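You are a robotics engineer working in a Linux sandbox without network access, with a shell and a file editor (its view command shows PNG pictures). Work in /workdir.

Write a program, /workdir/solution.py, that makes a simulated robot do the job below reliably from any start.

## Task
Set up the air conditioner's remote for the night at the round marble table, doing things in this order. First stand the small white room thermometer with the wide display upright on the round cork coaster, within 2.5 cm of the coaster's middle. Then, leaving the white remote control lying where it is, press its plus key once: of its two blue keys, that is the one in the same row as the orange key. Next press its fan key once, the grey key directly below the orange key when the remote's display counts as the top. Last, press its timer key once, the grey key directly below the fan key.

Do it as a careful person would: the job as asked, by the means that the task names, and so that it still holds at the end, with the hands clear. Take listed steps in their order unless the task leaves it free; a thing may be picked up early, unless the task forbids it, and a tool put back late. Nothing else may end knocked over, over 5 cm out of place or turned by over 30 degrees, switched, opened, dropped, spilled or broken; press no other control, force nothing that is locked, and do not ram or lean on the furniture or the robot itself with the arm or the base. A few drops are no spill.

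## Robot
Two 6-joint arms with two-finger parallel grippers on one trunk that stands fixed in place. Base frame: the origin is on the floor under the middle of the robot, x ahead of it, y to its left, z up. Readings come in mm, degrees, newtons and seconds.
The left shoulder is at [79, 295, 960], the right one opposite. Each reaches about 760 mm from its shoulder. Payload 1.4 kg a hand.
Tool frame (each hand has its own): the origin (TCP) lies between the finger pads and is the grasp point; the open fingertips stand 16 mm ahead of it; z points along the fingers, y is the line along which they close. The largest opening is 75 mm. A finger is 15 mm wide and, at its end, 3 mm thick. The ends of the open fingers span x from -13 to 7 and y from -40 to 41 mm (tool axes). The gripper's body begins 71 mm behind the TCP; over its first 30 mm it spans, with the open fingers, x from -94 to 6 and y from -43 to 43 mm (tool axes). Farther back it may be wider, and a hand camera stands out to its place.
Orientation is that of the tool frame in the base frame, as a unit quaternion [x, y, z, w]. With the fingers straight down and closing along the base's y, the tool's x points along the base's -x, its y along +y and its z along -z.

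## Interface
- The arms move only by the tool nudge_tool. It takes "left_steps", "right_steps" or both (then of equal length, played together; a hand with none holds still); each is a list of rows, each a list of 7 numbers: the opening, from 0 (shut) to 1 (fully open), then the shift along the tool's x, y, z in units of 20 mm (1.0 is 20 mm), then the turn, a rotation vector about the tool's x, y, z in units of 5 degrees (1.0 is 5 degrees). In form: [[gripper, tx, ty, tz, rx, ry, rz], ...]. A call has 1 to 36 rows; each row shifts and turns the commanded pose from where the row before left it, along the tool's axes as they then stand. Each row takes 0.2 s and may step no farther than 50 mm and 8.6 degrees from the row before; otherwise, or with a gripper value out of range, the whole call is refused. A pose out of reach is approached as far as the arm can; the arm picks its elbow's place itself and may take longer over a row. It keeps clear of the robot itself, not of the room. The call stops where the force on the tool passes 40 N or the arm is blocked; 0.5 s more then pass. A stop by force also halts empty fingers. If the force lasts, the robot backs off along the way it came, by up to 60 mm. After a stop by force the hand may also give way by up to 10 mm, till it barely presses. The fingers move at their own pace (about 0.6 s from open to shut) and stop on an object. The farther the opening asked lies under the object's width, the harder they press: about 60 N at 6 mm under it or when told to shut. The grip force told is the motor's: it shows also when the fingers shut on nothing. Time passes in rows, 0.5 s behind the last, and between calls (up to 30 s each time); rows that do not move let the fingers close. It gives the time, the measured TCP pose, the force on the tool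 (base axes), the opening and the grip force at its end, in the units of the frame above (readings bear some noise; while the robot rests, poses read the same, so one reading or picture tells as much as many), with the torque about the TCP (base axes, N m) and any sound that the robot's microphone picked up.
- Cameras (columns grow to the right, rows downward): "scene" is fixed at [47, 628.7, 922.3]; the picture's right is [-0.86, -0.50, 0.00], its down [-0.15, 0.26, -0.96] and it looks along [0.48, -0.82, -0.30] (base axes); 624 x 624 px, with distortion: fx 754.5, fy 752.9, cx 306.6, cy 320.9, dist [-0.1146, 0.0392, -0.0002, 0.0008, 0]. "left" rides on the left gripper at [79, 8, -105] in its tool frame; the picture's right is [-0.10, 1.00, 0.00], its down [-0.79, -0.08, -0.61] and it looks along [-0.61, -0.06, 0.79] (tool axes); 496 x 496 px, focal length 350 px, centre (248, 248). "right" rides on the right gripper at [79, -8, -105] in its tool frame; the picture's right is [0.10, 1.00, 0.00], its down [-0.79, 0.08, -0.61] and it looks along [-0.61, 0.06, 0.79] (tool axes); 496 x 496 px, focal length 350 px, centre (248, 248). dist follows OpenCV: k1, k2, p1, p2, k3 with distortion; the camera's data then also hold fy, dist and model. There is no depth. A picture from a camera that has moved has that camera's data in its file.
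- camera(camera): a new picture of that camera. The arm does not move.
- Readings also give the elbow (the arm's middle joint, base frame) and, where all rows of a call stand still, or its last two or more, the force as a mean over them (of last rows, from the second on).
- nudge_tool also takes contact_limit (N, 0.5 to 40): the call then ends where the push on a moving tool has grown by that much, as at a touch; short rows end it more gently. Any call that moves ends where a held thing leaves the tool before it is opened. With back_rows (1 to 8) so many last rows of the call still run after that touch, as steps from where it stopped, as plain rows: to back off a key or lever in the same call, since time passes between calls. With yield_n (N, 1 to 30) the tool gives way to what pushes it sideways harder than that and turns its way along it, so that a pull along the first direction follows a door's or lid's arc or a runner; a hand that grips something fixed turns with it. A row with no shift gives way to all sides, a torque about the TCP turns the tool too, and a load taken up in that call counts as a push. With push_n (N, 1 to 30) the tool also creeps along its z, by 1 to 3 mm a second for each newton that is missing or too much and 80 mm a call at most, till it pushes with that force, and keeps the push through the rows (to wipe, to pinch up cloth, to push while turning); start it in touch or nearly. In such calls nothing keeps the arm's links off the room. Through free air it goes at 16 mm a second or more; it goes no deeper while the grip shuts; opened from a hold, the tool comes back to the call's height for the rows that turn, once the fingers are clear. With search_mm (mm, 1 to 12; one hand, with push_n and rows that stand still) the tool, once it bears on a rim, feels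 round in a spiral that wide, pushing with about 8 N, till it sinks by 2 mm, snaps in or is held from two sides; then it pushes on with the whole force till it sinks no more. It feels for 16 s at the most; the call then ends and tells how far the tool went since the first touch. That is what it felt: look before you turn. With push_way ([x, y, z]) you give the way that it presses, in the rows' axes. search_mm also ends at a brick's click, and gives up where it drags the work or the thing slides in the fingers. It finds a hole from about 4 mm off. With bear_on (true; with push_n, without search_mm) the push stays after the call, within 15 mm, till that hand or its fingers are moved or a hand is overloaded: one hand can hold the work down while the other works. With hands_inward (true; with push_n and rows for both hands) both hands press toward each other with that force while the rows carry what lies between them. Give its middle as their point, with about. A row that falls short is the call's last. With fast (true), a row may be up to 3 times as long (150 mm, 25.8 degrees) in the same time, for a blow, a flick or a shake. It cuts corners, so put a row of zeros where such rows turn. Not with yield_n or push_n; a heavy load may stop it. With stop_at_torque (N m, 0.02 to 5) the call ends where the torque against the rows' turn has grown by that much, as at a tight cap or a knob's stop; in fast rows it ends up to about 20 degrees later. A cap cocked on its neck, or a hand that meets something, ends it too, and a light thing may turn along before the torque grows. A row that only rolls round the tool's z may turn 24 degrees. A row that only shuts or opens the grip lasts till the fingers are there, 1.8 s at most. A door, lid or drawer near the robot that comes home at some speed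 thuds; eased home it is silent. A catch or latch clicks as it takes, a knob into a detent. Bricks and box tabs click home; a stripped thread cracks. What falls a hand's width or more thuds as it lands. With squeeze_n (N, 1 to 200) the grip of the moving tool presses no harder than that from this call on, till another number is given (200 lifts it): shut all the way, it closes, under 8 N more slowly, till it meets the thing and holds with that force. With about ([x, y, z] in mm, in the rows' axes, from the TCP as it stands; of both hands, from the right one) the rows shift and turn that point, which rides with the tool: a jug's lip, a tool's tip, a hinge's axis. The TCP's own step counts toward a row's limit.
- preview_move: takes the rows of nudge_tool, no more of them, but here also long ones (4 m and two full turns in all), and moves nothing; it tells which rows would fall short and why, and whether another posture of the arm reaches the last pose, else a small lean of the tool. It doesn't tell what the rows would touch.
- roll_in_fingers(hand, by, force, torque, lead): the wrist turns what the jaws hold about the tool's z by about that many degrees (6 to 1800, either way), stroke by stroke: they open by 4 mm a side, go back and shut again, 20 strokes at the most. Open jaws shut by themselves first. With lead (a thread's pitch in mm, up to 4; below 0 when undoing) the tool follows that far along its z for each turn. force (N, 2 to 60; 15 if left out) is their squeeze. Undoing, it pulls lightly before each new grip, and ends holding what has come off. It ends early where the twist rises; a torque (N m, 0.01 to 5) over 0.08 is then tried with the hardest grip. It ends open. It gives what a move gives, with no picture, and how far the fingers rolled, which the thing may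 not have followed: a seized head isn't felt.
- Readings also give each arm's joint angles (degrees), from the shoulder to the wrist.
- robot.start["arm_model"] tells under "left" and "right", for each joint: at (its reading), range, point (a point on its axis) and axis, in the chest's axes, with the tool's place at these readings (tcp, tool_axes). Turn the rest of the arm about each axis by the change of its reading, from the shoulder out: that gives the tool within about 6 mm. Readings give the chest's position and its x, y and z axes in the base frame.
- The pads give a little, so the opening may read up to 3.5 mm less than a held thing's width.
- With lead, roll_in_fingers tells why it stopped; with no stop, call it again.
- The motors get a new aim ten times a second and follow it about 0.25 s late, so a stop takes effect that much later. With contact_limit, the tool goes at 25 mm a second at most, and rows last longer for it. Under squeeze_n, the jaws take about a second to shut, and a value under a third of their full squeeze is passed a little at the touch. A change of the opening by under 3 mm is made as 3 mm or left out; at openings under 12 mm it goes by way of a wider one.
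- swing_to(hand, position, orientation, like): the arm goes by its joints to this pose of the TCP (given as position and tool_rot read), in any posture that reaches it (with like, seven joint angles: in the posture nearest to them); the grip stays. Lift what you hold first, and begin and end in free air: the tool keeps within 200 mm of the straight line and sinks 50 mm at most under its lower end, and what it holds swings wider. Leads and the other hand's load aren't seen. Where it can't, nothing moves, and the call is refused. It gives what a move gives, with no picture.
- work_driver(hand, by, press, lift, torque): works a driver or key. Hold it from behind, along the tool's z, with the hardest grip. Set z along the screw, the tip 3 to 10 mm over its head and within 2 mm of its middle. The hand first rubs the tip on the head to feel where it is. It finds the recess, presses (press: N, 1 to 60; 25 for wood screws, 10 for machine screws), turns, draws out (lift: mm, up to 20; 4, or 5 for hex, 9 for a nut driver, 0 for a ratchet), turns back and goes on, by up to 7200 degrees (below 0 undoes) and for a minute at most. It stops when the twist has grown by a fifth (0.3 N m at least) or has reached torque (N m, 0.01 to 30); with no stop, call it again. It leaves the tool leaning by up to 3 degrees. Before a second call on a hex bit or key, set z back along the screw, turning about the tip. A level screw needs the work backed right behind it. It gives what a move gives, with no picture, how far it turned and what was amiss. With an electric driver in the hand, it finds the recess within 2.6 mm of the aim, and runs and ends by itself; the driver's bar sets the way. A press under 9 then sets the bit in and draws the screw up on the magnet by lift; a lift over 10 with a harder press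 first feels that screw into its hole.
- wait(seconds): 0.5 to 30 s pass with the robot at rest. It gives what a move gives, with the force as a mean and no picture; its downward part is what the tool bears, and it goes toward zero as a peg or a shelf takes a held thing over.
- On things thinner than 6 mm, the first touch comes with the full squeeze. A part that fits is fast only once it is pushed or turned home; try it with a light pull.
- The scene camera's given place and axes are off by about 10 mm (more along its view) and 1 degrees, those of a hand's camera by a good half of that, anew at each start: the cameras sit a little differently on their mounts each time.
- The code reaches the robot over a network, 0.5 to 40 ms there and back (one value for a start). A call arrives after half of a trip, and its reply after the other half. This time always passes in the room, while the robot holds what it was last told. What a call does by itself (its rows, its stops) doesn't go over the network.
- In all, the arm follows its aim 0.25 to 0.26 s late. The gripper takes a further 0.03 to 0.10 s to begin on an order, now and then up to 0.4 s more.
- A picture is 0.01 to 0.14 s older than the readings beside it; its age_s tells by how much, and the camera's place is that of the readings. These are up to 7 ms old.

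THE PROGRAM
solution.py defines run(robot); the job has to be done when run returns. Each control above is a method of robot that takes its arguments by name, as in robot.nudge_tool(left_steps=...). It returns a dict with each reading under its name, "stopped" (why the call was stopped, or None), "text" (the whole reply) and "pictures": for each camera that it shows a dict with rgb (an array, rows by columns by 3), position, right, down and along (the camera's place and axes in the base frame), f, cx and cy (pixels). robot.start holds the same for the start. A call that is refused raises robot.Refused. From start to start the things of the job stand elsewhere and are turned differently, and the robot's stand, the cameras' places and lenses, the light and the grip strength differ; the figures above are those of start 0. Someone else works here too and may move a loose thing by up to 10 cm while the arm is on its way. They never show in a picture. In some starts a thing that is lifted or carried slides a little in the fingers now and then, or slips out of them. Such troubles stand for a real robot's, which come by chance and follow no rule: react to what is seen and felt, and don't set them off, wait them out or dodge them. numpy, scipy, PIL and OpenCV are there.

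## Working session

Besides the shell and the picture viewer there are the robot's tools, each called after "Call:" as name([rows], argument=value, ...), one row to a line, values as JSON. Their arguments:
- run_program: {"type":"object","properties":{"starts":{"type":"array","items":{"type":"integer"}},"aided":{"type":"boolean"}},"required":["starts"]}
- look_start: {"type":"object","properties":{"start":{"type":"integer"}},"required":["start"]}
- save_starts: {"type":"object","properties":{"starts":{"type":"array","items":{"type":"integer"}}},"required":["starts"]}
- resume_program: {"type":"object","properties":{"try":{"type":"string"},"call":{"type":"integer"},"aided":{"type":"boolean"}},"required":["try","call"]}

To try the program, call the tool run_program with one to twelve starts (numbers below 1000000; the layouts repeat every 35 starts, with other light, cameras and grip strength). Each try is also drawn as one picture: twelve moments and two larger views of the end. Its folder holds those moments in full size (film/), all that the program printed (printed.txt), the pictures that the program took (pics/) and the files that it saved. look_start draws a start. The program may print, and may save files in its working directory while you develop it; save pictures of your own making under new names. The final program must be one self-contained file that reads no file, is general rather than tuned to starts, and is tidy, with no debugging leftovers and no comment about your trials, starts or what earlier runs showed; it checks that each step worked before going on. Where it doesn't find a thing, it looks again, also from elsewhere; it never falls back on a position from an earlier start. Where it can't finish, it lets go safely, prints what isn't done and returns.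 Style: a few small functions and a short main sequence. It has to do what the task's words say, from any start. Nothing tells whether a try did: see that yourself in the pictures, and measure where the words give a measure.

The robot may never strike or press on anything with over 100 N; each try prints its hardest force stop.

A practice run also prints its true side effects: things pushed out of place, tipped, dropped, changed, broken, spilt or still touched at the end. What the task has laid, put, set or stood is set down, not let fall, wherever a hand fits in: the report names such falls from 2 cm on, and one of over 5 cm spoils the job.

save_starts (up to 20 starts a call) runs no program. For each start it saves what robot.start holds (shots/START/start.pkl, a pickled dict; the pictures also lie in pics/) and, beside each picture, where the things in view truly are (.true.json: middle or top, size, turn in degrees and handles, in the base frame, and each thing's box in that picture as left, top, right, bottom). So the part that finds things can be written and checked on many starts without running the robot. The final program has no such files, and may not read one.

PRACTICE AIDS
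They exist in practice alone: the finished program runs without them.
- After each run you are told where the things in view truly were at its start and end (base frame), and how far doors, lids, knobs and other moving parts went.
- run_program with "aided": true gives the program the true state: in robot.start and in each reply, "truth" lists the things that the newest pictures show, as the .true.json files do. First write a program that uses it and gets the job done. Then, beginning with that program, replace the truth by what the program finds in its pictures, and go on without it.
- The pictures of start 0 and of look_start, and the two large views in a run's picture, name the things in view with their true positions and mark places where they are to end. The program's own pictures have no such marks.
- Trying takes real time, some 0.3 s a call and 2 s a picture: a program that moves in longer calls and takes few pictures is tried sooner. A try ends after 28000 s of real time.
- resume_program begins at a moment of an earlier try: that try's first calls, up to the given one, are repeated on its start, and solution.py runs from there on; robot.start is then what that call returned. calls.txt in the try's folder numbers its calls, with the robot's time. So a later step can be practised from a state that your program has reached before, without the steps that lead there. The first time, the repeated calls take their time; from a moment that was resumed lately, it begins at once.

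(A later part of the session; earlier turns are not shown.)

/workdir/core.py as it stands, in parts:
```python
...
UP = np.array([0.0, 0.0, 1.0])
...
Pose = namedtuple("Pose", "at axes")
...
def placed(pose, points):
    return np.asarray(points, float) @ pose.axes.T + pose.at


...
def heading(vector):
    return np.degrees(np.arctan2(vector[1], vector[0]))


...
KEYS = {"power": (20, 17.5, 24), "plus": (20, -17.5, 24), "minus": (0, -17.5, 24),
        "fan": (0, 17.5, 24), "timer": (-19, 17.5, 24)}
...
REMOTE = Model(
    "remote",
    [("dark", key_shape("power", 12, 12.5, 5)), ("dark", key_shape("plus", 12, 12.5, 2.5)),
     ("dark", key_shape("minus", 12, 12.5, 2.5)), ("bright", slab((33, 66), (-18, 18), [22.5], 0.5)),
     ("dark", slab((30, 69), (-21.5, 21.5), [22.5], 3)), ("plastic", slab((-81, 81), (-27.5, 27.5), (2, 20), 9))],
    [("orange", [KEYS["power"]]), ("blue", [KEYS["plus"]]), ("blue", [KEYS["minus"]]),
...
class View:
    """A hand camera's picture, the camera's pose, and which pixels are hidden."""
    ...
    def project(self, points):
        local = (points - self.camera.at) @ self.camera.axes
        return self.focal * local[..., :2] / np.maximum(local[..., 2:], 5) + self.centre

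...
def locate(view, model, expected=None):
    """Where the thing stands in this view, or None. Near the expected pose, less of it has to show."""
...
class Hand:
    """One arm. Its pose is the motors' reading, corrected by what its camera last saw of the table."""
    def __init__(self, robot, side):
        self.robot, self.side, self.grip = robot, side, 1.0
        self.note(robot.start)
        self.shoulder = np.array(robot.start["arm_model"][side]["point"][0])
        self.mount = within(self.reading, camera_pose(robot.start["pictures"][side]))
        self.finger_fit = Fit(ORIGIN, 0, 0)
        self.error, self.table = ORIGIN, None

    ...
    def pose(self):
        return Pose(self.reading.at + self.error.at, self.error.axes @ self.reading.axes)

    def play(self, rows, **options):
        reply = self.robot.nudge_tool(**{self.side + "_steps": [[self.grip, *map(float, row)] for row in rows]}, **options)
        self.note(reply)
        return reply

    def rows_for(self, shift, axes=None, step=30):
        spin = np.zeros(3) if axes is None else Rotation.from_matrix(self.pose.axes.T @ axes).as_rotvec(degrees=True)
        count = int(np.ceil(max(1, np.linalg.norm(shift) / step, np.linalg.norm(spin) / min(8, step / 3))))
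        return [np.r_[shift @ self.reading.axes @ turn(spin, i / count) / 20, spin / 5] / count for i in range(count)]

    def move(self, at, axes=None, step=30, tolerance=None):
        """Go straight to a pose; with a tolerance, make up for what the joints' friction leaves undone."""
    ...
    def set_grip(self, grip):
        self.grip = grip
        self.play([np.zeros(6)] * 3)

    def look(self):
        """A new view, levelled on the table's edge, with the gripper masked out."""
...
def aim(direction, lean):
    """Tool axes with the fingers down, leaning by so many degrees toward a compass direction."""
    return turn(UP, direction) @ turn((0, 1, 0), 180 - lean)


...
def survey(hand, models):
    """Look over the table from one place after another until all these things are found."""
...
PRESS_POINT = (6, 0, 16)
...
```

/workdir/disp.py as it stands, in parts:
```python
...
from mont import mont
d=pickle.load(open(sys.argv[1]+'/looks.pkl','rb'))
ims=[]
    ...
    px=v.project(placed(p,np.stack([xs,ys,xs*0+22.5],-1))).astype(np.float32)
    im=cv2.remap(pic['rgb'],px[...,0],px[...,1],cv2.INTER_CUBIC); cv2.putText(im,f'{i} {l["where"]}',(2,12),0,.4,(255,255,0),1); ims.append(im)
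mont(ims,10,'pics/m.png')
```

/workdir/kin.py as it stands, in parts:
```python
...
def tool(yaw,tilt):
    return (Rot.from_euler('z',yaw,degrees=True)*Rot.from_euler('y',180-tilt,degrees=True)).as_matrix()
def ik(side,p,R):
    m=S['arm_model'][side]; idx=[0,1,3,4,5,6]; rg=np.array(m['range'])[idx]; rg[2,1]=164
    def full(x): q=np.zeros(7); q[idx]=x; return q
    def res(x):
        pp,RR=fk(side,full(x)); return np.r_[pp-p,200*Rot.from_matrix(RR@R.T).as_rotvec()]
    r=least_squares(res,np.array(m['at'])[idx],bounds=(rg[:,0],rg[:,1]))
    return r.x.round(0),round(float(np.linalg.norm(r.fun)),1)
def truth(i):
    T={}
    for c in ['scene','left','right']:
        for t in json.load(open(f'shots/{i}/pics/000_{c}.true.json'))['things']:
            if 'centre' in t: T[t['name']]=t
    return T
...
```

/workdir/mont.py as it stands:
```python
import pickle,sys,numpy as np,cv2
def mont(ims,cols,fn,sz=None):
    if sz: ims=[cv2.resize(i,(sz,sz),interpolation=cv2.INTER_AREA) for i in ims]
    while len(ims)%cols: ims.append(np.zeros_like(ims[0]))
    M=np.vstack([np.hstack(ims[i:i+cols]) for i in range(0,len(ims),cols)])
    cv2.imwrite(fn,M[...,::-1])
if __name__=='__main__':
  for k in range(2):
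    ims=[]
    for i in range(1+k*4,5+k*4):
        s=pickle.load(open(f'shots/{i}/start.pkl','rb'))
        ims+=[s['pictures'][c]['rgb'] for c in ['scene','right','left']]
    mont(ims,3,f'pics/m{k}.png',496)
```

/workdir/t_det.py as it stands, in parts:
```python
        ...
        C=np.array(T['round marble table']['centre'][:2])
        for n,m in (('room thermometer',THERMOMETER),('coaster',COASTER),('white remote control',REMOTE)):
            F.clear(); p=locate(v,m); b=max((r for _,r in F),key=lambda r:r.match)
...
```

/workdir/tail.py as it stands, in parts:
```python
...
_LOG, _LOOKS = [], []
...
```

```bash
cd /workdir && grep RESULT runs/006_start3/printed.txt | cut -d'|' -f1; cat > res.py <<'E'
import sys,pickle,numpy as np,cv2
from core import *
from mont import mont
d=pickle.load(open(sys.argv[1]+'/looks.pkl','rb'))
ims=[]
for i,l in enumerate(d['looks']):
    if not l['where'].startswith('RES'): continue
    print(l['where'],[t['centre'] for t in l['reply'].get('truth',[]) if t['name']=='white remote control'], l['found']['remote'][0].round(1))
    pic=l['reply']['pictures'][l['side']]; v=View(pic); v.camera=Pose(*l['camera']); p=Pose(*l['found']['remote'])
    xs,ys=np.meshgrid(np.arange(70,25,-0.25),np.arange(24,-24,-0.25),indexing='ij')
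    px=v.project(placed(p,np.stack([xs,ys,xs*0+22.5],-1))).astype(np.float32)
    im=cv2.remap(pic['rgb'],px[...,0],px[...,1],cv2.INTER_CUBIC); cv2.putText(im,f'{i} {l["where"]}',(2,12),0,.4,(255,255,0),1); ims.append(im)
mont(ims,7,'pics/m.png')
E
python3 res.py runs/006_start3
```

```text
RESULT 30 plus 1 1 0 [1.9 0.5 8.9] click 
RESULT 30 plus 3 1 0 [-1.8 -0.   6.1] None 
RESULT 30 plus 5 1 0 [1.  1.  8.5] click 
RESULT 30 plus 5 5 0 [1.3 0.  8. ] click, click 
RESULT 30 plus 5 10 0 [ 0.7 -0.5  9.7] click 
RESULT 30 plus 5 20 0 [0.  0.  7.3] click, click 
RESULT 30 timer 7 1 0 [ 0.1 -0.4  7.6] click 
RESULT 30 timer 7 1 0.7 [-2.  -0.6  6.3] None 
RESULT 30 timer 5 20 0 [ 1.6 -0.1  8.7] click 
RESULT 15 plus 3 1 0 [ 1.9 -0.8  8.2] click, click 
RESULT 15 fan 5 1 0 [0.9 0.7 8.3] click 
RESULT 15 fan 7 1 0 [1.1 1.  8.8] click 
RESULT 15 fan 10 1 0 [-0.5  0.5  8.4] click 
RESULT 15 fan 5 20 0 [1.2 0.3 6.9] click 
RES plus 1 1 [[448.0, -63.0, 561.0]] [448.3 -57.2 554. ]
RES plus 3 1 [[448.0, -63.0, 561.0]] [447.7 -55.9 553.8]
RES plus 5 1 [[451.0, -61.0, 561.0]] [451.8 -55.4 554. ]
RES plus 5 5 [[453.0, -60.0, 561.0]] [453.7 -54.3 553.6]
RES plus 5 10 [[456.0, -58.0, 561.0]] [456.1 -51.4 554.2]
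RES plus 5 20 [[458.0, -57.0, 561.0]] [457.9 -49.5 553.9]
RES timer 7 1 [[461.0, -55.0, 561.0]] [461.4 -43.8 554.6]
RES timer 7 1 [[461.0, -55.0, 561.0]] [462.  -45.8 554.6]
RES timer 5 20 [[464.0, -53.0, 561.0]] [465.6 -41.5 554.4]
RES plus 3 1 [[465.0, -53.0, 561.0]] [464.9 -44.2 552.2]
RES fan 5 1 [[465.0, -52.0, 561.0]] [468.5 -39.5 550. ]
RES fan 7 1 [[466.0, -52.0, 561.0]] [469.2 -40.3 549.8]
RES fan 10 1 [[466.0, -52.0, 561.0]] [470.1 -40.2 549.2]
RES fan 5 20 [[466.0, -52.0, 561.0]] [470.1 -39.5 549.1]
```

View /workdir/pics/m.png

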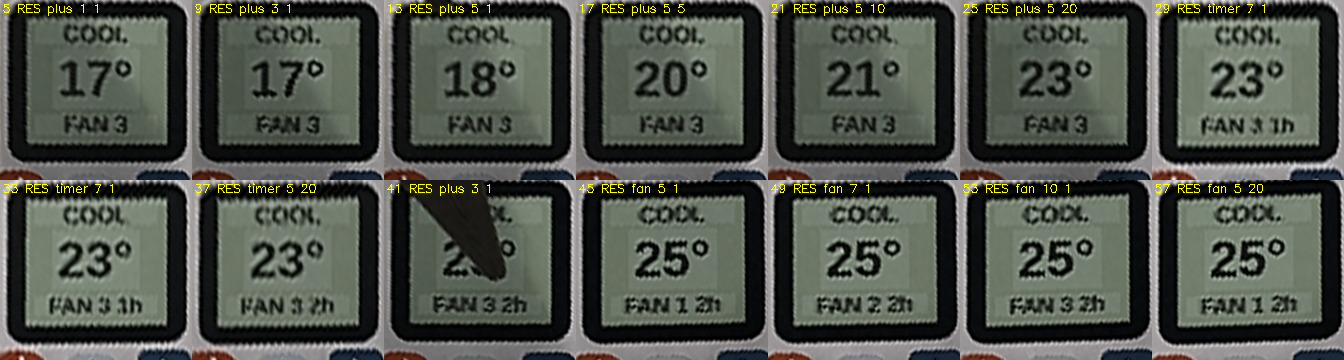

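```bash
cd /workdir && cat kin.py; grep -n "HEARD\|heard" runs/004_start0/printed.txt | cut -c1-200; python3 - <<'E'
import pickle
d=pickle.load(open('/workdir/runs/005_start3/looks.pkl','rb'))
print({k:v for k,v in d['looks'][23]['reply'].items() if k not in('pictures','truth')})
E
```

```text
import numpy as np,pickle,json,os
from scipy.spatial.transform import Rotation as Rot
from scipy.optimize import least_squares
S=pickle.load(open('shots/0/start.pkl','rb'))
def fk(side,q,S=S):
    m=S['arm_model'][side]; R=np.eye(3); t=np.zeros(3)
    for a,p,d in zip(m['axis'],m['point'],np.radians(np.array(q)-m['at'])):
        Rj=Rot.from_rotvec(np.array(a)*d).as_matrix(); p=np.array(p)
        t=t+R@(p-Rj@p); R=R@Rj
    return R@m['tcp']+t+[0,0,960], R@np.array(m['tool_axes']).T
def tool(yaw,tilt):
    return (Rot.from_euler('z',yaw,degrees=True)*Rot.from_euler('y',180-tilt,degrees=True)).as_matrix()
def ik(side,p,R):
    m=S['arm_model'][side]; idx=[0,1,3,4,5,6]; rg=np.array(m['range'])[idx]; rg[2,1]=164
    def full(x): q=np.zeros(7); q[idx]=x; return q
    def res(x):
        pp,RR=fk(side,full(x)); return np.r_[pp-p,200*Rot.from_matrix(RR@R.T).as_rotvec()]
    r=least_squares(res,np.array(m['at'])[idx],bounds=(rg[:,0],rg[:,1]))
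    return r.x.round(0),round(float(np.linalg.norm(r.fun)),1)
def truth(i):
    T={}
    for c in ['scene','left','right']:
        for t in json.load(open(f'shots/{i}/pics/000_{c}.true.json'))['things']:
            if 'centre' in t: T[t['name']]=t
    return T
if __name__=='__main__':
    for i in range(25):
        T=truth(i); th=np.array(T['room thermometer']['centre']); c=np.array(T['coaster']['centre']); k=np.array(T['white remote plus key']['centre'])
        yaw=np.degrees(np.arctan2(c[1]-300,c[0]-60))
        s=f'{i} r={np.hypot(c[1]-300,c[0]-60):.0f} '
        for tl in (25,35,45):
            a,e=ik('left',th+[0,0,24],tool(-90,tl)); b,e2=ik('left',c+[0,0,69],tool(yaw,tl))
            s+=f'| {tl}: g {a[2]:.0f} {a[4]:.0f} {a[5]:.0f} {e} p {b[2]:.0f} {e2} '
        for tl in (15,25,35):
            a,e=ik('right',k+[0,0,16],tool(np.degrees(np.arctan2(k[1]+300,k[0]-60)),tl)); s+=f'| k{a[2]:.0f}'
            a,e=ik('right',k+[0,0,16],tool(4,tl)); s+=f' {a[2]:.0f}'
        print(s)
28:right cmd [496. -45. 573.] err [ 4.6  2.4 18.1] rot [ 0.5 -0.5 -0.1] F [1.9, 0.5, -0.8] w 0.0 stopped in row 11 (right hand): the force on the tool changed by as much as was asked; the commanded po
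29:{'stopped': "stopped in row 11 (right hand): the force on the tool changed by as much as was asked; the commanded pose now lies on the row's line, as far along as the tool got", 'time': 48.2, 'hear
{'stopped': None, 'text': 'taken', 'taken': ''}
```

```bash
cd /workdir && sed -n 29p runs/004_start0/printed.txt | cut -c1-400; python3 - <<'E'
from kin import *
for i in range(25):
    T=truth(i); k=np.array(T['white remote plus key']['centre']); f=k+[-22,34,0]
    s=f'{i} {k} r={np.hypot(k[1]+295,k[0]-79):.0f}/{np.hypot(f[1]+295,f[0]-79):.0f} '
    for tl in (0,5,10,15,20,25):
        a,e=ik('right',k+[0,0,16+30],tool(np.degrees(np.arctan2(k[1]+300,k[0]-60)),tl)); a,e=ik('right',k+[0,0,10],tool(np.degrees(np.arctan2(k[1]+300,k[0]-60)),tl)); s+=f'| {tl}: {a[2]:.0f} {e:.0f} '
    print(s)
E
```

```text
{'stopped': "stopped in row 11 (right hand): the force on the tool changed by as much as was asked; the commanded pose now lies on the row's line, as far along as the tool got", 'time': 48.2, 'heard': 'click', 'stopped in row 11 (right hand)': "the force on the tool changed by as much as was asked; the commanded pose now lies on the row's line, as far along as the tool got", 'pictures': {}}
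0 [518. -79. 573.] r=489/486 | 0: 14 21 | 5: 14 8 | 10: 35 0 | 15: 52 0 | 20: 64 0 | 25: 73 0 
1 [ 418. -129.  573.] r=377/375 | 0: 76 0 | 5: 84 0 | 10: 92 0 | 15: 99 0 | 20: 105 0 | 25: 110 0 
2 [468. -79. 573.] r=445/444 | 0: 36 0 | 5: 53 0 | 10: 65 0 | 15: 75 0 | 20: 83 0 | 25: 90 0 
3 [468. -79. 573.] r=445/444 | 0: 36 0 | 5: 53 0 | 10: 65 0 | 15: 75 0 | 20: 83 0 | 25: 90 0 
4 [518. -79. 573.] r=489/486 | 0: 14 21 | 5: 14 8 | 10: 35 0 | 15: 52 0 | 20: 64 0 | 25: 73 0 
5 [468. -79. 573.] r=445/444 | 0: 36 0 | 5: 53 0 | 10: 65 0 | 15: 75 0 | 20: 83 0 | 25: 90 0 
6 [ 418. -129.  573.] r=377/375 | 0: 76 0 | 5: 84 0 | 10: 92 0 | 15: 99 0 | 20: 105 0 | 25: 110 0 
7 [468. -79. 573.] r=445/444 | 0: 36 0 | 5: 53 0 | 10: 65 0 | 15: 75 0 | 20: 83 0 | 25: 90 0 
8 [468. -79. 573.] r=445/444 | 0: 36 0 | 5: 53 0 | 10: 65 0 | 15: 75 0 | 20: 83 0 | 25: 90 0 
9 [418. -29. 573.] r=431/436 | 0: 49 0 | 5: 62 0 | 10: 72 0 | 15: 81 0 | 20: 88 0 | 25: 95 0 
10 [418. -29. 573.] r=431/436 | 0: 49 0 | 5: 62 0 | 10: 72 0 | 15: 81 0 | 20: 88 0 | 25: 95 0 
11 [518. -79. 573.] r=489/486 | 0: 14 21 | 5: 14 8 | 10: 35 0 | 15: 52 0 | 20: 64 0 | 25: 73 0 
12 [468. -79. 573.] r=445/444 | 0: 36 0 | 5: 53 0 | 10: 65 0 | 15: 75 0 | 20: 83 0 | 25: 90 0 
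13 [ 518. -129.  573.] r=469/462 | 0: 14 9 | 5: 32 0 | 10: 51 0 | 15: 63 0 | 20: 73 0 | 25: 81 0 
14 [468. -79. 573.] r=445/444 | 0: 36 0 | 5: 53 0 | 10: 65 0 | 15: 75 0 | 20: 83 0 | 25: 90 0 
15 [418. -79. 573.] r=402/404 | 0: 65 0 | 5: 75 0 | 10: 83 0 | 15: 91 0 | 20: 97 0 | 25: 103 0 
16 [518. -79. 573.] r=489/486 | 0: 14 21 | 5: 14 8 | 10: 35 0 | 15: 52 0 | 20: 64 0 | 25: 73 0 
17 [468. -79. 573.] r=445/444 | 0: 36 0 | 5: 53 0 | 10: 65 0 | 15: 75 0 | 20: 83 0 | 25: 90 0 
18 [468. -79. 573.] r=445/444 | 0: 36 0 | 5: 53 0 | 10: 65 0 | 15: 75 0 | 20: 83 0 | 25: 90 0 
19 [ 468. -129.  573.] r=423/418 | 0: 53 0 | 5: 65 0 | 10: 75 0 | 15: 83 0 | 20: 90 0 | 25: 97 0 
20 [468. -79. 573.] r=445/444 | 0: 36 0 | 5: 53 0 | 10: 65 0 | 15: 75 0 | 20: 83 0 | 25: 90 0 
21 [468. -29. 573.] r=471/474 | 0: 14 10 | 5: 31 0 | 10: 51 0 | 15: 63 0 | 20: 72 0 | 25: 80 0 
22 [ 418. -129.  573.] r=377/375 | 0: 76 0 | 5: 84 0 | 10: 92 0 | 15: 99 0 | 20: 105 0 | 25: 110 0 
23 [ 418. -129.  573.] r=377/375 | 0: 76 0 | 5: 84 0 | 10: 92 0 | 15: 99 0 | 20: 105 0 | 25: 110 0 
24 [518. -29. 573.] r=513/514 | 0: 14 36 | 5: 14 23 | 10: 14 9 | 15: 31 0 | 20: 50 0 | 25: 62 0 
```

```bash
cd /workdir && cat > exp2.py <<'E'

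def _run(robot):
    import builtins
    global print
    say = builtins.print; print = lambda *a, **k: None
    rng = np.random.default_rng(int(abs(robot.start['right_position'][0] * 100)))
    right = Hand(robot, "right")
    right.look()
    remote, = survey(right, [REMOTE])
    right.set_grip(0)
    for n in range(60):
        key = ('plus', 'fan', 'timer')[n % 3]
        speed, depth, dwell = rng.choice([2, 4, 8, 20]), rng.choice([5, 8, 12]), rng.choice([0, 1])
        target = placed(remote, KEYS[key])
        lean = np.interp(np.linalg.norm((target - right.shoulder)[:2]), (400, 440, 490, 520, 600), (8, 10, 18, 24, 40))
        axes = aim(heading(target - right.shoulder), lean)
        right.move(target + 25 * UP - axes @ PRESS_POINT, axes)
        for rise in ((20, 12, 8) if n == 0 else (9,)):
            right.move(right.pose.at + placed(remote, KEYS[key]) + rise * UP - placed(right.pose, PRESS_POINT), step=10, tolerance=2)
            remote = locate(right.look(), REMOTE, remote)
        off = (placed(right.pose, PRESS_POINT) - remote.at) @ remote.axes - KEYS[key]
        if np.linalg.norm(off[:2]) > 2.5:
            right.move(right.pose.at + placed(remote, KEYS[key]) + 8 * UP - placed(right.pose, PRESS_POINT), step=10, tolerance=1.5)
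            off = (placed(right.pose, PRESS_POINT) - remote.at) @ remote.axes - KEYS[key]
        rows = right.rows_for(-UP * (off[2] + depth), step=speed) + [np.zeros(6)] * dwell + right.rows_for(UP * (depth + 32), step=25)
        tr = [t['centre'] for t in [o for o in _LOG if 'truth' in o][-1]['truth'] if t['name'] == 'white remote control']
        reply = right.play(rows)
        say('RESULT', round(lean), key, speed, depth, dwell, *off.round(1), reply.get('heard', '').count('click'), round(reply['right_joint angles'][3]), tr, remote.at.round(1), reply.get('heard'))
        _LOOKS.clear(); del _LOG[:-8]
E
cat core.py tail.py exp2.py > solution.py
```

```text
(no output)
```

Call:
run_program(starts=[0,1,24,3], aided=true)

```text
start 0: the program ran to its end; ended at 573 s after 528 calls; force stops 1, the hardest at 40 N; side effects: white remote cell2 was pushed out of place; white remote was pushed out of place; white remote cell1 was pushed out of place; picture: runs/007_start0/film.png
truly, at the start (base frame, mm): room thermometer middle [434.0, 161.0, 592.0], turned -90.0 degrees; coaster top [630.0, 81.0, 556.0], turned -135.0 degrees; white remote plus key middle [518.0, -79.0, 573.0], slid to -0.0 (shut 0.0, open 1.0); white remote fan key middle [496.0, -45.0, 573.0], slid to -0.0 (shut 0.0, open 1.0); white remote timer key middle [477.0, -46.0, 573.0], slid to -0.0 (shut 0.0, open 1.0); white remote light key middle [479.0, -82.0, 573.0], slid to -0.0 (shut 0.0, open 1.0); white remote turbo key middle [478.0, -64.0, 573.0], slid to -0.0 (shut 0.0, open 1.0); white remote minus key middle [498.0, -80.0, 573.0], slid to -0.0 (shut 0.0, open 1.0); white remote swing key middle [497.0, -63.0, 573.0], slid to -0.0 (shut 0.0, open 1.0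); white remote mode key middle [517.0, -61.0, 573.0], slid to -0.0 (shut 0.0, open 1.0); white remote control middle [497.0, -63.0, 561.0], turned -86.0 degrees; white remote power key middle [516.0, -44.0, 573.0], slid to -0.0 (shut 0.0, open 1.0); coaster middle [630.0, 81.0, 553.0], turned -135.0 degrees; round marble table middle [544.0, -32.0, 275.0], turned -90.0 degrees; remote stand middle [724.0, -112.0, 600.0], turned -90.0 degrees
truly, at the end (base frame, mm): room thermometer middle [434.0, 161.0, 592.0], turned -90.0 degrees; coaster top [630.0, 81.0, 556.0], turned -135.0 degrees; white remote plus key middle [584.0, -42.0, 573.0], slid to -0.0 (shut 0.0, open 1.0); white remote fan key middle [563.0, -8.0, 573.0], slid to -0.0 (shut 0.0, open 1.0); white remote timer key middle [544.0, -9.0, 573.0], slid to -0.0 (shut 0.0, open 1.0); white remote turbo key middle [545.0, -26.0, 573.0], slid to -0.0 (shut 0.0, open 1.0); white remote swing key middle [564.0, -25.0, 573.0], slid to -0.0 (shut 0.0, open 1.0); white remote light key middle [545.0, -44.0, 573.0], slid to -0.0 (shut 0.0, open 1.0); white remote minus key middle [564.0, -43.0, 573.0], slid to -0.0 (shut 0.0, open 1.0); white remote control middle [564.0, -25.0, 561.0], turned -87.0 degrees; white remote battery lid middle [515.0, -28.0, 552.0], slid to 0.0 (shut 0.0, open 54.0); white remote power key middle [583.0, -7.0, 573.0], slid to -0.0 (shut 0.0, open 1.0); white remote mode key middle [584.0, -24.0, 573.0], slid to -0.0 (shut 0.0, open 1.0); round marble table middle [544.0, -32.0, 275.0], turned -90.0 degrees; coaster middle [630.0, 81.0, 553.0], turned -135.0 degrees; remote stand middle [724.0, -112.0, 600.0], turned -90.0 degrees
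truly, parts that move: white remote plus key slides from 0 (shut) to 1 (open) mm: -0 at the start, -0 to 1.1 on the way, -0 at the end; white remote fan key slides from 0 (shut) to 1 (open) mm: -0 at the start, -0 to -0 on the way, -0 at the end; white remote timer key slides from 0 (shut) to 1 (open) mm: -0 at the start, -0 to 0.1 on the way, -0 at the end; white remote light key slides from 0 (shut) to 1 (open) mm: -0 at the start, -0 to -0 on the way, -0 at the end; white remote turbo key slides from 0 (shut) to 1 (open) mm: -0 at the start, -0 to -0 on the way, -0 at the end; white remote minus key slides from 0 (shut) to 1 (open) mm: -0 at the start, -0 to -0 on the way, -0 at the end; white remote swing key slides from 0 (shut) to 1 (open) mm: -0 at the start, -0 to -0 on the way, -0 at the end; white remote mode key slides from 0 (shut) to 1 (open) mm: -0 at the start, -0 to -0 on the way, -0 at the end
-34.0, 561.0]] [549.3 -29.  549.4] click, click
RESULT 33 fan 8 12 1 -0.0 1.0 7.1 3 68 [[552.0, -33.0, 561.0]] [551.6 -24.4 548.3] click, click, click
RESULT 31 timer 8 5 1 -0.1 0.6 7.7 3 69 [[558.0, -30.0, 561.0]] [557.  -21.8 548.3] click, click, click
RESULT 36 plus 8 8 1 2.4 1.4 11.3 0 65 [[558.0, -30.0, 561.0]] [557.5 -23.8 550. ] None
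RESULT 35 fan 8 5 0 1.8 -0.9 11.3 1 66 [[558.0, -30.0, 561.0]] [557.9 -20.7 548.4] click
RESULT 32 timer 8 5 0 0.0 0.0 8.0 0 69 [[558.0, -30.0, 561.0]] [557.9 -22.4 548.6] None
RESULT 36 plus 2 12 1 0.5 2.1 7.5 4 68 [[558.0, -30.0, 561.0]] [557.  -23.6 549.9] click, click, click, click
RESULT 35 fan 8 12 0 -2.2 -1.0 5.6 3 66 [[560.0, -28.0, 561.0]] [560.6 -21.3 548.6] click, click, click
RESULT 33 timer 20 5 0 -0.3 -0.1 9.1 1 69 [[561.0, -28.0, 561.0]] [559.8 -20.5 548.7] click
RESULT 36 plus 20 5 1 -2.0 -1.3 5.7 0 69 [[561.0, -28.0, 561.0]] [560.2 -23.3 550.1] None
RESULT 36 fan 4 8 1 0.4 0.9 7.5 2 65 [[561.0, -28.0, 561.0]] [560.1 -19.1 548.6] click, click
RESULT 33 timer 4 12 1 1.7 1.3 5.8 0 68 [[558.0, -28.0, 561.0]] [557.6 -20.3 548.9] None
RESULT 36 plus 8 12 0 -0.3 0.4 7.8 1 65 [[558.0, -28.0, 561.0]] [556.8 -21.1 549.9] click
RESULT 36 fan 8 12 0 1.0 0.3 10.8 1 67 [[558.0, -28.0, 561.0]] [557.8 -19.5 548.6] click
RESULT 32 timer 2 8 0 -1.3 -0.5 6.3 0 70 [[558.0, -28.0, 561.0]] [556.4 -19.6 548.4] None
RESULT 36 plus 4 5 1 1.1 0.9 8.8 0 64 [[558.0, -28.0, 561.0]] [557.3 -21.8 550.9] None
RESULT 36 fan 2 8 0 1.7 -0.5 10.9 4 66 [[558.0, -28.0, 561.0]] [557.  -19.1 548.2] click, click, click, click
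RESULT 32 timer 2 8 1 -0.2 0.8 7.5 3 71 [[559.0, -28.0, 561.0]] [557.4 -19.3 548. ] click, click, click
RESULT 36 plus 8 5 0 -0.2 -0.5 6.9 1 68 [[561.0, -27.0, 561.0]] [561.1 -21.6 549.6] click
RESULT 36 fan 8 5 0 0.8 1.2 8.8 1 66 [[562.0, -26.0, 561.0]] [561.1 -18.1 548.4] click
RESULT 33 timer 20 8 0 0.3 0.8 8.6 1 69 [[562.0, -27.0, 561.0]] [560.6 -18.4 548.5] click
RESULT 37 plus 2 12 1 -2.0 -0.9 5.5 0 68 [[562.0, -27.0, 561.0]] [560.7 -21.9 550.4] None
RESULT 36 fan 20 5 0 1.7 -1.7 12.0 0 65 [[562.0, -26.0, 561.0]] [561.8 -18.1 548.5] None
RESULT 33 timer 8 8 0 -0.7 1.2 7.9 0 68 [[562.0, -26.0, 561.0]] [560.2 -17.9 548.5] None
RESULT 37 plus 8 8 1 -0.3 0.3 9.0 0 64 [[562.0, -26.0, 561.0]] [561.2 -21.5 550.4] None
RESULT 36 fan 4 8 1 -1.2 -0.4 7.8 4 66 [[562.0, -26.0, 561.0]] [561.5 -17.9 548.2] click, click, click, click
RESULT 33 timer 8 5 0 -0.1 -0.1 8.4 2 69 [[564.0, -25.0, 561.0]] [562.3 -17.3 548.6] click, click

start 1: the program ran to its end; ended at 509 s after 454 calls; force stops 1, the hardest at 40 N; side effects: none; picture: runs/007_start1/film.png
truly, at the start (base frame, mm): room thermometer middle [406.0, -2.0, 592.0], turned -90.0 degrees; coaster top [601.0, 38.0, 556.0], turned -131.0 degrees; white remote plus key middle [418.0, -129.0, 573.0], slid to -0.0 (shut 0.0, open 1.0); white remote fan key middle [396.0, -95.0, 573.0], slid to -0.0 (shut 0.0, open 1.0); white remote timer key middle [377.0, -96.0, 573.0], slid to -0.0 (shut 0.0, open 1.0); white remote light key middle [379.0, -131.0, 573.0], slid to -0.0 (shut 0.0, open 1.0); white remote minus key middle [398.0, -130.0, 573.0], slid to -0.0 (shut 0.0, open 1.0); white remote turbo key middle [378.0, -114.0, 573.0], slid to -0.0 (shut 0.0, open 1.0); white remote swing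 key middle [397.0, -113.0, 573.0], slid to -0.0 (shut 0.0, open 1.0); white remote mode key middle [417.0, -111.0, 573.0], slid to -0.0 (shut 0.0, open 1.0); white remote control middle [397.0, -113.0, 561.0], turned -86.0 degrees; white remote power key middle [416.0, -94.0, 573.0], slid to -0.0 (shut 0.0, open 1.0); coaster middle [601.0, 38.0, 553.0], turned -131.0 degrees; remote stand middle [624.0, -162.0, 600.0], turned -90.0 degrees; round marble table middle [444.0, -82.0, 275.0], turned -90.0 degrees
truly, at the end (base frame, mm): room thermometer middle [406.0, -2.0, 592.0], turned -90.0 degrees; coaster top [601.0, 38.0, 556.0], turned -131.0 degrees; white remote plus key middle [418.0, -129.0, 573.0], slid to -0.0 (shut 0.0, open 1.0); white remote fan key middle [395.0, -95.0, 573.0], slid to -0.0 (shut 0.0, open 1.0); white remote timer key middle [376.0, -97.0, 573.0], slid to -0.0 (shut 0.0, open 1.0); white remote turbo key middle [378.0, -114.0, 573.0], slid to -0.0 (shut 0.0, open 1.0); white remote swing key middle [397.0, -113.0, 573.0], slid to -0.0 (shut 0.0, open 1.0); white remote light key middle [379.0, -132.0, 573.0], slid to -0.0 (shut 0.0, open 1.0); white remote minus key middle [398.0, -130.0, 573.0], slid to -0.0 (shut 0.0, open 1.0); white remote power key middle [415.0, -94.0, 573.0], slid to -0.0 (shut 0.0, open 1.0); white remote control middle [397.0, -113.0, 561.0], turned -86.0 degrees; white remote mode key middle [417.0, -111.0, 573.0], slid to -0.0 (shut 0.0, open 1.0); white remote battery lid middle [348.0, -116.0, 552.0], slid to 0.0 (shut 0.0, open 54.0); round marble table middle [444.0, -82.0, 275.0], turned -90.0 degrees; remote stand middle [624.0, -162.0, 600.0], turned -90.0 degrees; coaster middle [601.0, 38.0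, 553.0], turned -131.0 degrees
truly, parts that move: white remote plus key slides from 0 (shut) to 1 (open) mm: -0 at the start, -0 to 0.7 on the way, -0 at the end; white remote fan key slides from 0 (shut) to 1 (open) mm: -0 at the start, -0 to -0 on the way, -0 at the end; white remote timer key slides from 0 (shut) to 1 (open) mm: -0 at the start, -0 to -0 on the way, -0 at the end; white remote light key slides from 0 (shut) to 1 (open) mm: -0 at the start, -0 to -0 on the way, -0 at the end; white remote minus key slides from 0 (shut) to 1 (open) mm: -0 at the start, -0 to -0 on the way, -0 at the end; white remote turbo key slides from 0 (shut) to 1 (open) mm: -0 at the start, -0 to -0 on the way, -0 at the end; white remote swing key slides from 0 (shut) to 1 (open) mm: -0 at the start, -0 to -0 on the way, -0 at the end; white remote mode key slides from 0 (shut) to 1 (open) mm: -0 at the start, -0 to -0 on the way, -0 at the end
.2 8.7 1 90 [[397.0, -113.0, 561.0]] [ 397.3 -111.8  546.9] click
RESULT 8 fan 2 8 0 0.3 0.5 7.9 1 92 [[397.0, -113.0, 561.0]] [ 397.1 -108.7  547.1] click
RESULT 8 timer 4 12 1 -1.7 -0.3 7.3 1 99 [[397.0, -113.0, 561.0]] [ 398.2 -109.5  547.2] click
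RESULT 8 plus 4 12 0 1.9 -0.3 9.4 1 92 [[397.0, -113.0, 561.0]] [ 396.4 -110.1  546.6] click
RESULT 8 fan 4 12 1 -0.3 -0.3 8.3 1 92 [[397.0, -113.0, 561.0]] [ 397.8 -109.9  547.2] click
RESULT 8 timer 2 8 0 -0.7 -1.3 7.7 1 99 [[397.0, -113.0, 561.0]] [ 397.5 -108.6  547.1] click
RESULT 8 plus 2 12 1 -0.1 1.7 9.3 1 92 [[397.0, -113.0, 561.0]] [ 397.2 -111.   547.1] click
RESULT 8 fan 20 8 1 -0.8 0.1 7.3 1 92 [[397.0, -113.0, 561.0]] [ 397.1 -108.2  547.3] click
RESULT 8 timer 2 5 0 -0.1 0.4 8.6 1 98 [[397.0, -113.0, 561.0]] [ 397.5 -108.7  546.9] click
RESULT 8 plus 2 5 1 -1.2 1.9 7.5 1 92 [[397.0, -113.0, 561.0]] [ 397.5 -111.6  547.1] click
RESULT 8 fan 2 8 1 0.5 -0.0 7.3 1 92 [[397.0, -113.0, 561.0]] [ 397.4 -109.1  546.9] click
RESULT 8 timer 20 12 0 0.4 -0.0 7.8 1 98 [[397.0, -113.0, 561.0]] [ 397.8 -109.8  546.8] click
RESULT 8 plus 8 8 0 0.2 2.0 8.5 1 92 [[397.0, -113.0, 561.0]] [ 397.3 -111.5  546.8] click
RESULT 8 fan 4 12 1 -0.7 -0.4 8.0 1 92 [[397.0, -113.0, 561.0]] [ 397.1 -108.6  546.7] click
RESULT 8 timer 4 8 0 -1.8 0.3 7.8 1 99 [[397.0, -113.0, 561.0]] [ 397.6 -109.3  547. ] click
RESULT 8 plus 20 12 1 -1.2 1.4 8.9 3 90 [[397.0, -113.0, 561.0]] [ 397.4 -111.7  546.7] click, click, click
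RESULT 8 fan 20 5 0 -0.4 -0.5 7.1 2 92 [[397.0, -113.0, 561.0]] [ 396.5 -108.4  547. ] click, click
RESULT 8 timer 2 5 1 -1.6 0.4 8.3 1 98 [[397.0, -113.0, 561.0]] [ 397.8 -109.8  546.9] click
RESULT 8 plus 20 12 0 0.3 0.4 9.4 1 91 [[397.0, -113.0, 561.0]] [ 396.7 -111.1  546.9] click
RESULT 8 fan 20 5 0 1.3 -1.6 8.1 0 92 [[397.0, -113.0, 561.0]] [ 396.8 -109.1  547.4] None
RESULT 8 timer 8 8 0 -0.2 -0.6 7.9 1 98 [[397.0, -113.0, 561.0]] [ 396.8 -108.3  546.9] click
RESULT 8 plus 20 5 1 0.5 -0.1 8.2 1 91 [[397.0, -113.0, 561.0]] [ 396.5 -111.7  546.9] click
RESULT 8 fan 4 8 1 -0.2 0.1 7.9 1 92 [[397.0, -113.0, 561.0]] [ 396.9 -108.4  547. ] click
RESULT 8 timer 8 5 1 0.6 0.5 8.9 1 96 [[397.0, -113.0, 561.0]] [ 397.7 -108.6  547.1] click
RESULT 8 plus 20 5 0 -1.2 -0.0 7.8 1 92 [[397.0, -113.0, 561.0]] [ 396.8 -111.5  546.8] click
RESULT 8 fan 20 8 1 -0.9 -0.6 7.7 1 93 [[397.0, -113.0, 561.0]] [ 397.2 -108.6  546.9] click
RESULT 8 timer 4 12 0 -0.1 0.0 7.7 1 99 [[397.0, -113.0, 561.0]] [ 397.1 -108.7  547. ] click

start 24: the program ran to its end; ended at 11 s after 13 calls; force stops 0; side effects: none; picture: runs/007_start24/film.png
truly, at the start (base frame, mm): room thermometer middle [448.0, 153.0, 592.0], turned -90.0 degrees; coaster top [628.0, 160.0, 556.0], turned 129.0 degrees; white remote plus key middle [518.0, -29.0, 573.0], slid to -0.0 (shut 0.0, open 1.0); white remote fan key middle [496.0, 5.0, 573.0], slid to -0.0 (shut 0.0, open 1.0); white remote timer key middle [477.0, 4.0, 573.0], slid to -0.0 (shut 0.0, open 1.0); white remote light key middle [479.0, -32.0, 573.0], slid to -0.0 (shut 0.0, open 1.0); white remote turbo key middle [478.0, -14.0, 573.0], slid to -0.0 (shut 0.0, open 1.0); white remote minus key middle [498.0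, -30.0, 573.0], slid to -0.0 (shut 0.0, open 1.0); white remote swing key middle [497.0, -13.0, 573.0], slid to -0.0 (shut 0.0, open 1.0); white remote mode key middle [517.0, -11.0, 573.0], slid to -0.0 (shut 0.0, open 1.0); white remote control middle [497.0, -13.0, 561.0], turned -86.0 degrees; white remote power key middle [516.0, 6.0, 573.0], slid to -0.0 (shut 0.0, open 1.0); coaster middle [628.0, 160.0, 553.0], turned 129.0 degrees; round marble table middle [545.0, 18.0, 275.0], turned -90.0 degrees
truly, at the end (base frame, mm): room thermometer middle [448.0, 153.0, 592.0], turned -90.0 degrees; coaster top [628.0, 160.0, 556.0], turned 129.0 degrees; white remote plus key middle [518.0, -29.0, 573.0], slid to -0.0 (shut 0.0, open 1.0); white remote fan key middle [496.0, 5.0, 573.0], slid to -0.0 (shut 0.0, open 1.0); white remote timer key middle [477.0, 4.0, 573.0], slid to -0.0 (shut 0.0, open 1.0); white remote light key middle [479.0, -32.0, 573.0], slid to -0.0 (shut 0.0, open 1.0); white remote minus key middle [498.0, -30.0, 573.0], slid to -0.0 (shut 0.0, open 1.0); white remote turbo key middle [478.0, -14.0, 573.0], slid to -0.0 (shut 0.0, open 1.0); white remote swing key middle [497.0, -13.0, 573.0], slid to -0.0 (shut 0.0, open 1.0); white remote mode key middle [517.0, -11.0, 573.0], slid to -0.0 (shut 0.0, open 1.0); white remote power key middle [516.0, 6.0, 573.0], slid to -0.0 (shut 0.0, open 1.0); white remote control middle [497.0, -13.0, 561.0], turned -86.0 degrees; round marble table middle [545.0, 18.0, 275.0], turned -90.0 degrees; remote stand middle [724.0, -62.0, 600.0], turned -90.0 degrees; coaster middle [628.0, 160.0, 553.0], turned 129.0 degrees
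truly, parts that move: white remote plus key slides from 0 (shut) to 1 (open) mm: -0 at the start, -0 to -0 on the way, -0 at the end; white remote fan key slides from 0 (shut) to 1 (open) mm: -0 at the start, -0 to -0 on the way, -0 at the end; white remote timer key slides from 0 (shut) to 1 (open) mm: -0 at the start, -0 to -0 on the way, -0 at the end; white remote light key slides from 0 (shut) to 1 (open) mm: -0 at the start, -0 to -0 on the way, -0 at the end; white remote turbo key slides from 0 (shut) to 1 (open) mm: -0 at the start, -0 to -0 on the way, -0 at the end; white remote minus key slides from 0 (shut) to 1 (open) mm: -0 at the start, -0 to -0 on the way, -0 at the end; white remote swing key slides from 0 (shut) to 1 (open) mm: -0 at the start, -0 to -0 on the way, -0 at the end; white remote mode key slides from 0 (shut) to 1 (open) mm: -0 at the start, -0 to -0 on the way, -0 at the end
Traceback (most recent call last):
  File "solution.py", line 565, in run
    try: _run(_Robot(robot))
         ~~~~^^^^^^^^^^^^^^^
  File "solution.py", line 577, in _run
    remote, = survey(right, [REMOTE])
              ~~~~~~^^^^^^^^^^^^^^^^^
  File "solution.py", line 369, in survey
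    raise Trouble("can't find the " + " or the ".join(name for name in found if not found[name]))
<run_path>.Trouble: can't find the remote

start 3: the program ran to its end; ended at 617 s after 569 calls; force stops 0; side effects: none; picture: runs/007_start3/film.png
truly, at the start (base frame, mm): room thermometer middle [344.0, 61.0, 592.0], turned -90.0 degrees; coaster top [671.0, 94.0, 556.0], turned 96.0 degrees; white remote plus key middle [468.0, -79.0, 573.0], slid to -0.0 (shut 0.0, open 1.0); white remote fan key middle [446.0, -45.0, 573.0], slid to -0.0 (shut 0.0, open 1.0); white remote timer key middle [427.0, -46.0, 573.0], slid to -0.0 (shut 0.0, open 1.0); white remote light key middle [429.0, -82.0, 573.0], slid to -0.0 (shut 0.0, open 1.0); white remote minus key middle [448.0, -80.0, 573.0], slid to -0.0 (shut 0.0, open 1.0); white remote turbo key middle [428.0, -64.0, 573.0], slid to -0.0 (shut 0.0, open 1.0); white remote swing key middle [447.0, -63.0, 573.0], slid to -0.0 (shut 0.0, open 1.0); white remote mode key middle [467.0, -61.0, 573.0], slid to -0.0 (shut 0.0, open 1.0); white remote control middle [447.0, -63.0, 561.0], turned -86.0 degrees; white remote power key middle [466.0, -44.0, 573.0], slid to -0.0 (shut 0.0, open 1.0); coaster middle [671.0, 94.0, 553.0], turned 96.0 degrees; round marble table middle [494.0, -32.0, 275.0], turned -90.0 degrees; remote stand middle [674.0, -112.0, 600.0], turned -90.0 degrees
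truly, at the end (base frame, mm): room thermometer middle [344.0, 61.0, 592.0], turned -90.0 degrees; coaster top [671.0, 94.0, 556.0], turned 96.0 degrees; white remote plus key middle [470.0, -83.0, 573.0], slid to -0.0 (shut 0.0, open 1.0); white remote fan key middle [451.0, -48.0, 573.0], slid to -0.0 (shut 0.0, open 1.0); white remote timer key middle [432.0, -47.0, 573.0], slid to -0.0 (shut 0.0, open 1.0); white remote turbo key middle [432.0, -65.0, 573.0], slid to -0.0 (shut 0.0, open 1.0); white remote swing key middle [451.0, -65.0, 573.0], slid to -0.0 (shut 0.0, open 1.0); white remote light key middle [431.0, -82.0, 573.0], slid to -0.0 (shut 0.0, open 1.0); white remote minus key middle [450.0, -83.0, 573.0], slid to -0.0 (shut 0.0, open 1.0); white remote power key middle [471.0, -48.0, 573.0], slid to -0.0 (shut 0.0, open 1.0); white remote control middle [451.0, -65.0, 561.0], turned -91.0 degrees; white remote mode key middle [471.0, -65.0, 573.0], slid to -0.0 (shut 0.0, open 1.0); white remote battery lid middle [402.0, -64.0, 552.0], slid to 0.0 (shut 0.0, open 54.0); round marble table middle [494.0, -32.0, 275.0], turned -90.0 degrees; remote stand middle [674.0, -112.0, 600.0], turned -90.0 degrees; coaster middle [671.0, 94.0, 553.0], turned 96.0 degrees
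truly, parts that move: white remote plus key slides from 0 (shut) to 1 (open) mm: -0 at the start, -0 to 1 on the way, -0 at the end; white remote fan key slides from 0 (shut) to 1 (open) mm: -0 at the start, -0 to -0 on the way, -0 at the end; white remote timer key slides from 0 (shut) to 1 (open) mm: -0 at the start, -0 to -0 on the way, -0 at the end; white remote light key slides from 0 (shut) to 1 (open) mm: -0 at the start, -0 to -0 on the way, -0 at the end; white remote minus key slides from 0 (shut) to 1 (open) mm: -0 at the start, -0 to -0 on the way, -0 at the end; white remote turbo key slides from 0 (shut) to 1 (open) mm: -0 at the start, -0 to -0 on the way, -0 at the end; white remote swing key slides from 0 (shut) to 1 (open) mm: -0 at the start, -0 to -0 on the way, -0 at the end; white remote mode key slides from 0 (shut) to 1 (open) mm: -0 at the start, -0 to -0 on the way, -0 at the end
 timer 4 12 1 2.8 1.7 9.3 1 79 [[446.0, -66.0, 561.0]] [449.4 -52.5 546.9] click
RESULT 15 plus 8 5 1 0.2 -0.9 7.8 0 81 [[444.0, -68.0, 561.0]] [445.2 -59.9 551.1] None
RESULT 14 fan 8 5 1 0.9 -0.9 9.1 1 80 [[444.0, -68.0, 561.0]] [444.7 -57.6 550.2] click
RESULT 11 timer 8 5 1 0.0 -1.3 12.4 1 82 [[445.0, -68.0, 561.0]] [447.5 -54.1 547.7] click
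RESULT 14 plus 2 5 0 -0.5 -1.1 7.9 0 80 [[445.0, -68.0, 561.0]] [444.9 -61.2 550.8] None
RESULT 13 fan 20 8 0 -0.6 -0.7 7.2 1 79 [[445.0, -68.0, 561.0]] [445.1 -56.4 550.1] click
RESULT 11 timer 4 5 0 -0.1 -0.4 7.1 1 81 [[445.0, -68.0, 561.0]] [448.7 -54.  547.6] click
RESULT 15 plus 20 5 0 -2.2 -1.8 6.6 0 80 [[445.0, -68.0, 561.0]] [445.1 -61.2 551. ] None
RESULT 13 fan 20 8 0 0.8 1.0 7.5 1 80 [[445.0, -68.0, 561.0]] [444.7 -57.2 550.4] click
RESULT 11 timer 20 12 0 -1.1 -1.3 12.3 2 82 [[445.0, -68.0, 561.0]] [447.5 -54.  547.4] click, click
RESULT 14 plus 20 8 1 0.3 -0.8 8.3 0 79 [[447.0, -66.0, 561.0]] [447.4 -59.9 551.2] None
RESULT 14 fan 2 5 0 0.9 0.1 7.3 1 78 [[447.0, -66.0, 561.0]] [447.6 -55.2 550.4] click
RESULT 12 timer 2 8 1 0.3 -0.3 7.8 1 80 [[447.0, -66.0, 561.0]] [450.6 -52.1 547.4] click
RESULT 15 plus 20 5 1 1.2 0.5 8.3 0 81 [[445.0, -68.0, 561.0]] [447.1 -59.4 551.1] None
RESULT 14 fan 4 5 0 0.5 -2.0 10.0 1 80 [[445.0, -68.0, 561.0]] [445.6 -57.  550.1] click
RESULT 11 timer 20 12 1 1.1 -0.4 8.1 1 80 [[446.0, -67.0, 561.0]] [448.6 -53.3 547.6] click
RESULT 15 plus 4 8 1 -0.3 -0.5 7.8 0 80 [[445.0, -68.0, 561.0]] [445.7 -61.  551.1] None
RESULT 14 fan 4 5 0 1.0 -2.3 9.9 1 79 [[445.0, -68.0, 561.0]] [445.6 -57.1 550.2] click
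RESULT 11 timer 4 12 1 0.5 0.3 7.2 1 80 [[447.0, -67.0, 561.0]] [450.6 -53.8 547.4] click
RESULT 15 plus 8 5 0 -1.3 -0.4 7.1 0 81 [[447.0, -67.0, 561.0]] [445.9 -58.7 551.3] None
RESULT 14 fan 4 12 0 -3.1 -1.8 7.3 1 79 [[447.0, -67.0, 561.0]] [447.4 -56.3 550.2] click
RESULT 12 timer 2 8 1 0.4 0.7 7.4 1 78 [[448.0, -66.0, 561.0]] [450.8 -53.6 547.7] click
RESULT 15 plus 20 5 1 -1.2 -0.9 8.8 0 81 [[447.0, -68.0, 561.0]] [447.4 -60.6 550.8] None
RESULT 14 fan 8 5 1 -0.5 0.0 8.0 1 79 [[447.0, -68.0, 561.0]] [447.  -56.7 550.5] click
RESULT 12 timer 8 5 1 1.0 0.6 7.8 1 80 [[450.0, -66.0, 561.0]] [449.9 -54.9 550.5] click
RESULT 15 plus 8 8 0 -0.4 -0.9 8.2 0 79 [[450.0, -66.0, 561.0]] [449.6 -59.6 551.4] None
RESULT 14 fan 8 8 0 1.2 0.0 8.0 1 78 [[450.0, -66.0, 561.0]] [450.2 -55.1 550.5] click
RESULT 12 timer 8 8 1 -0.2 0.5 9.0 1 82 [[451.0, -65.0, 561.0]] [451.5 -54.1 550.6] click
```

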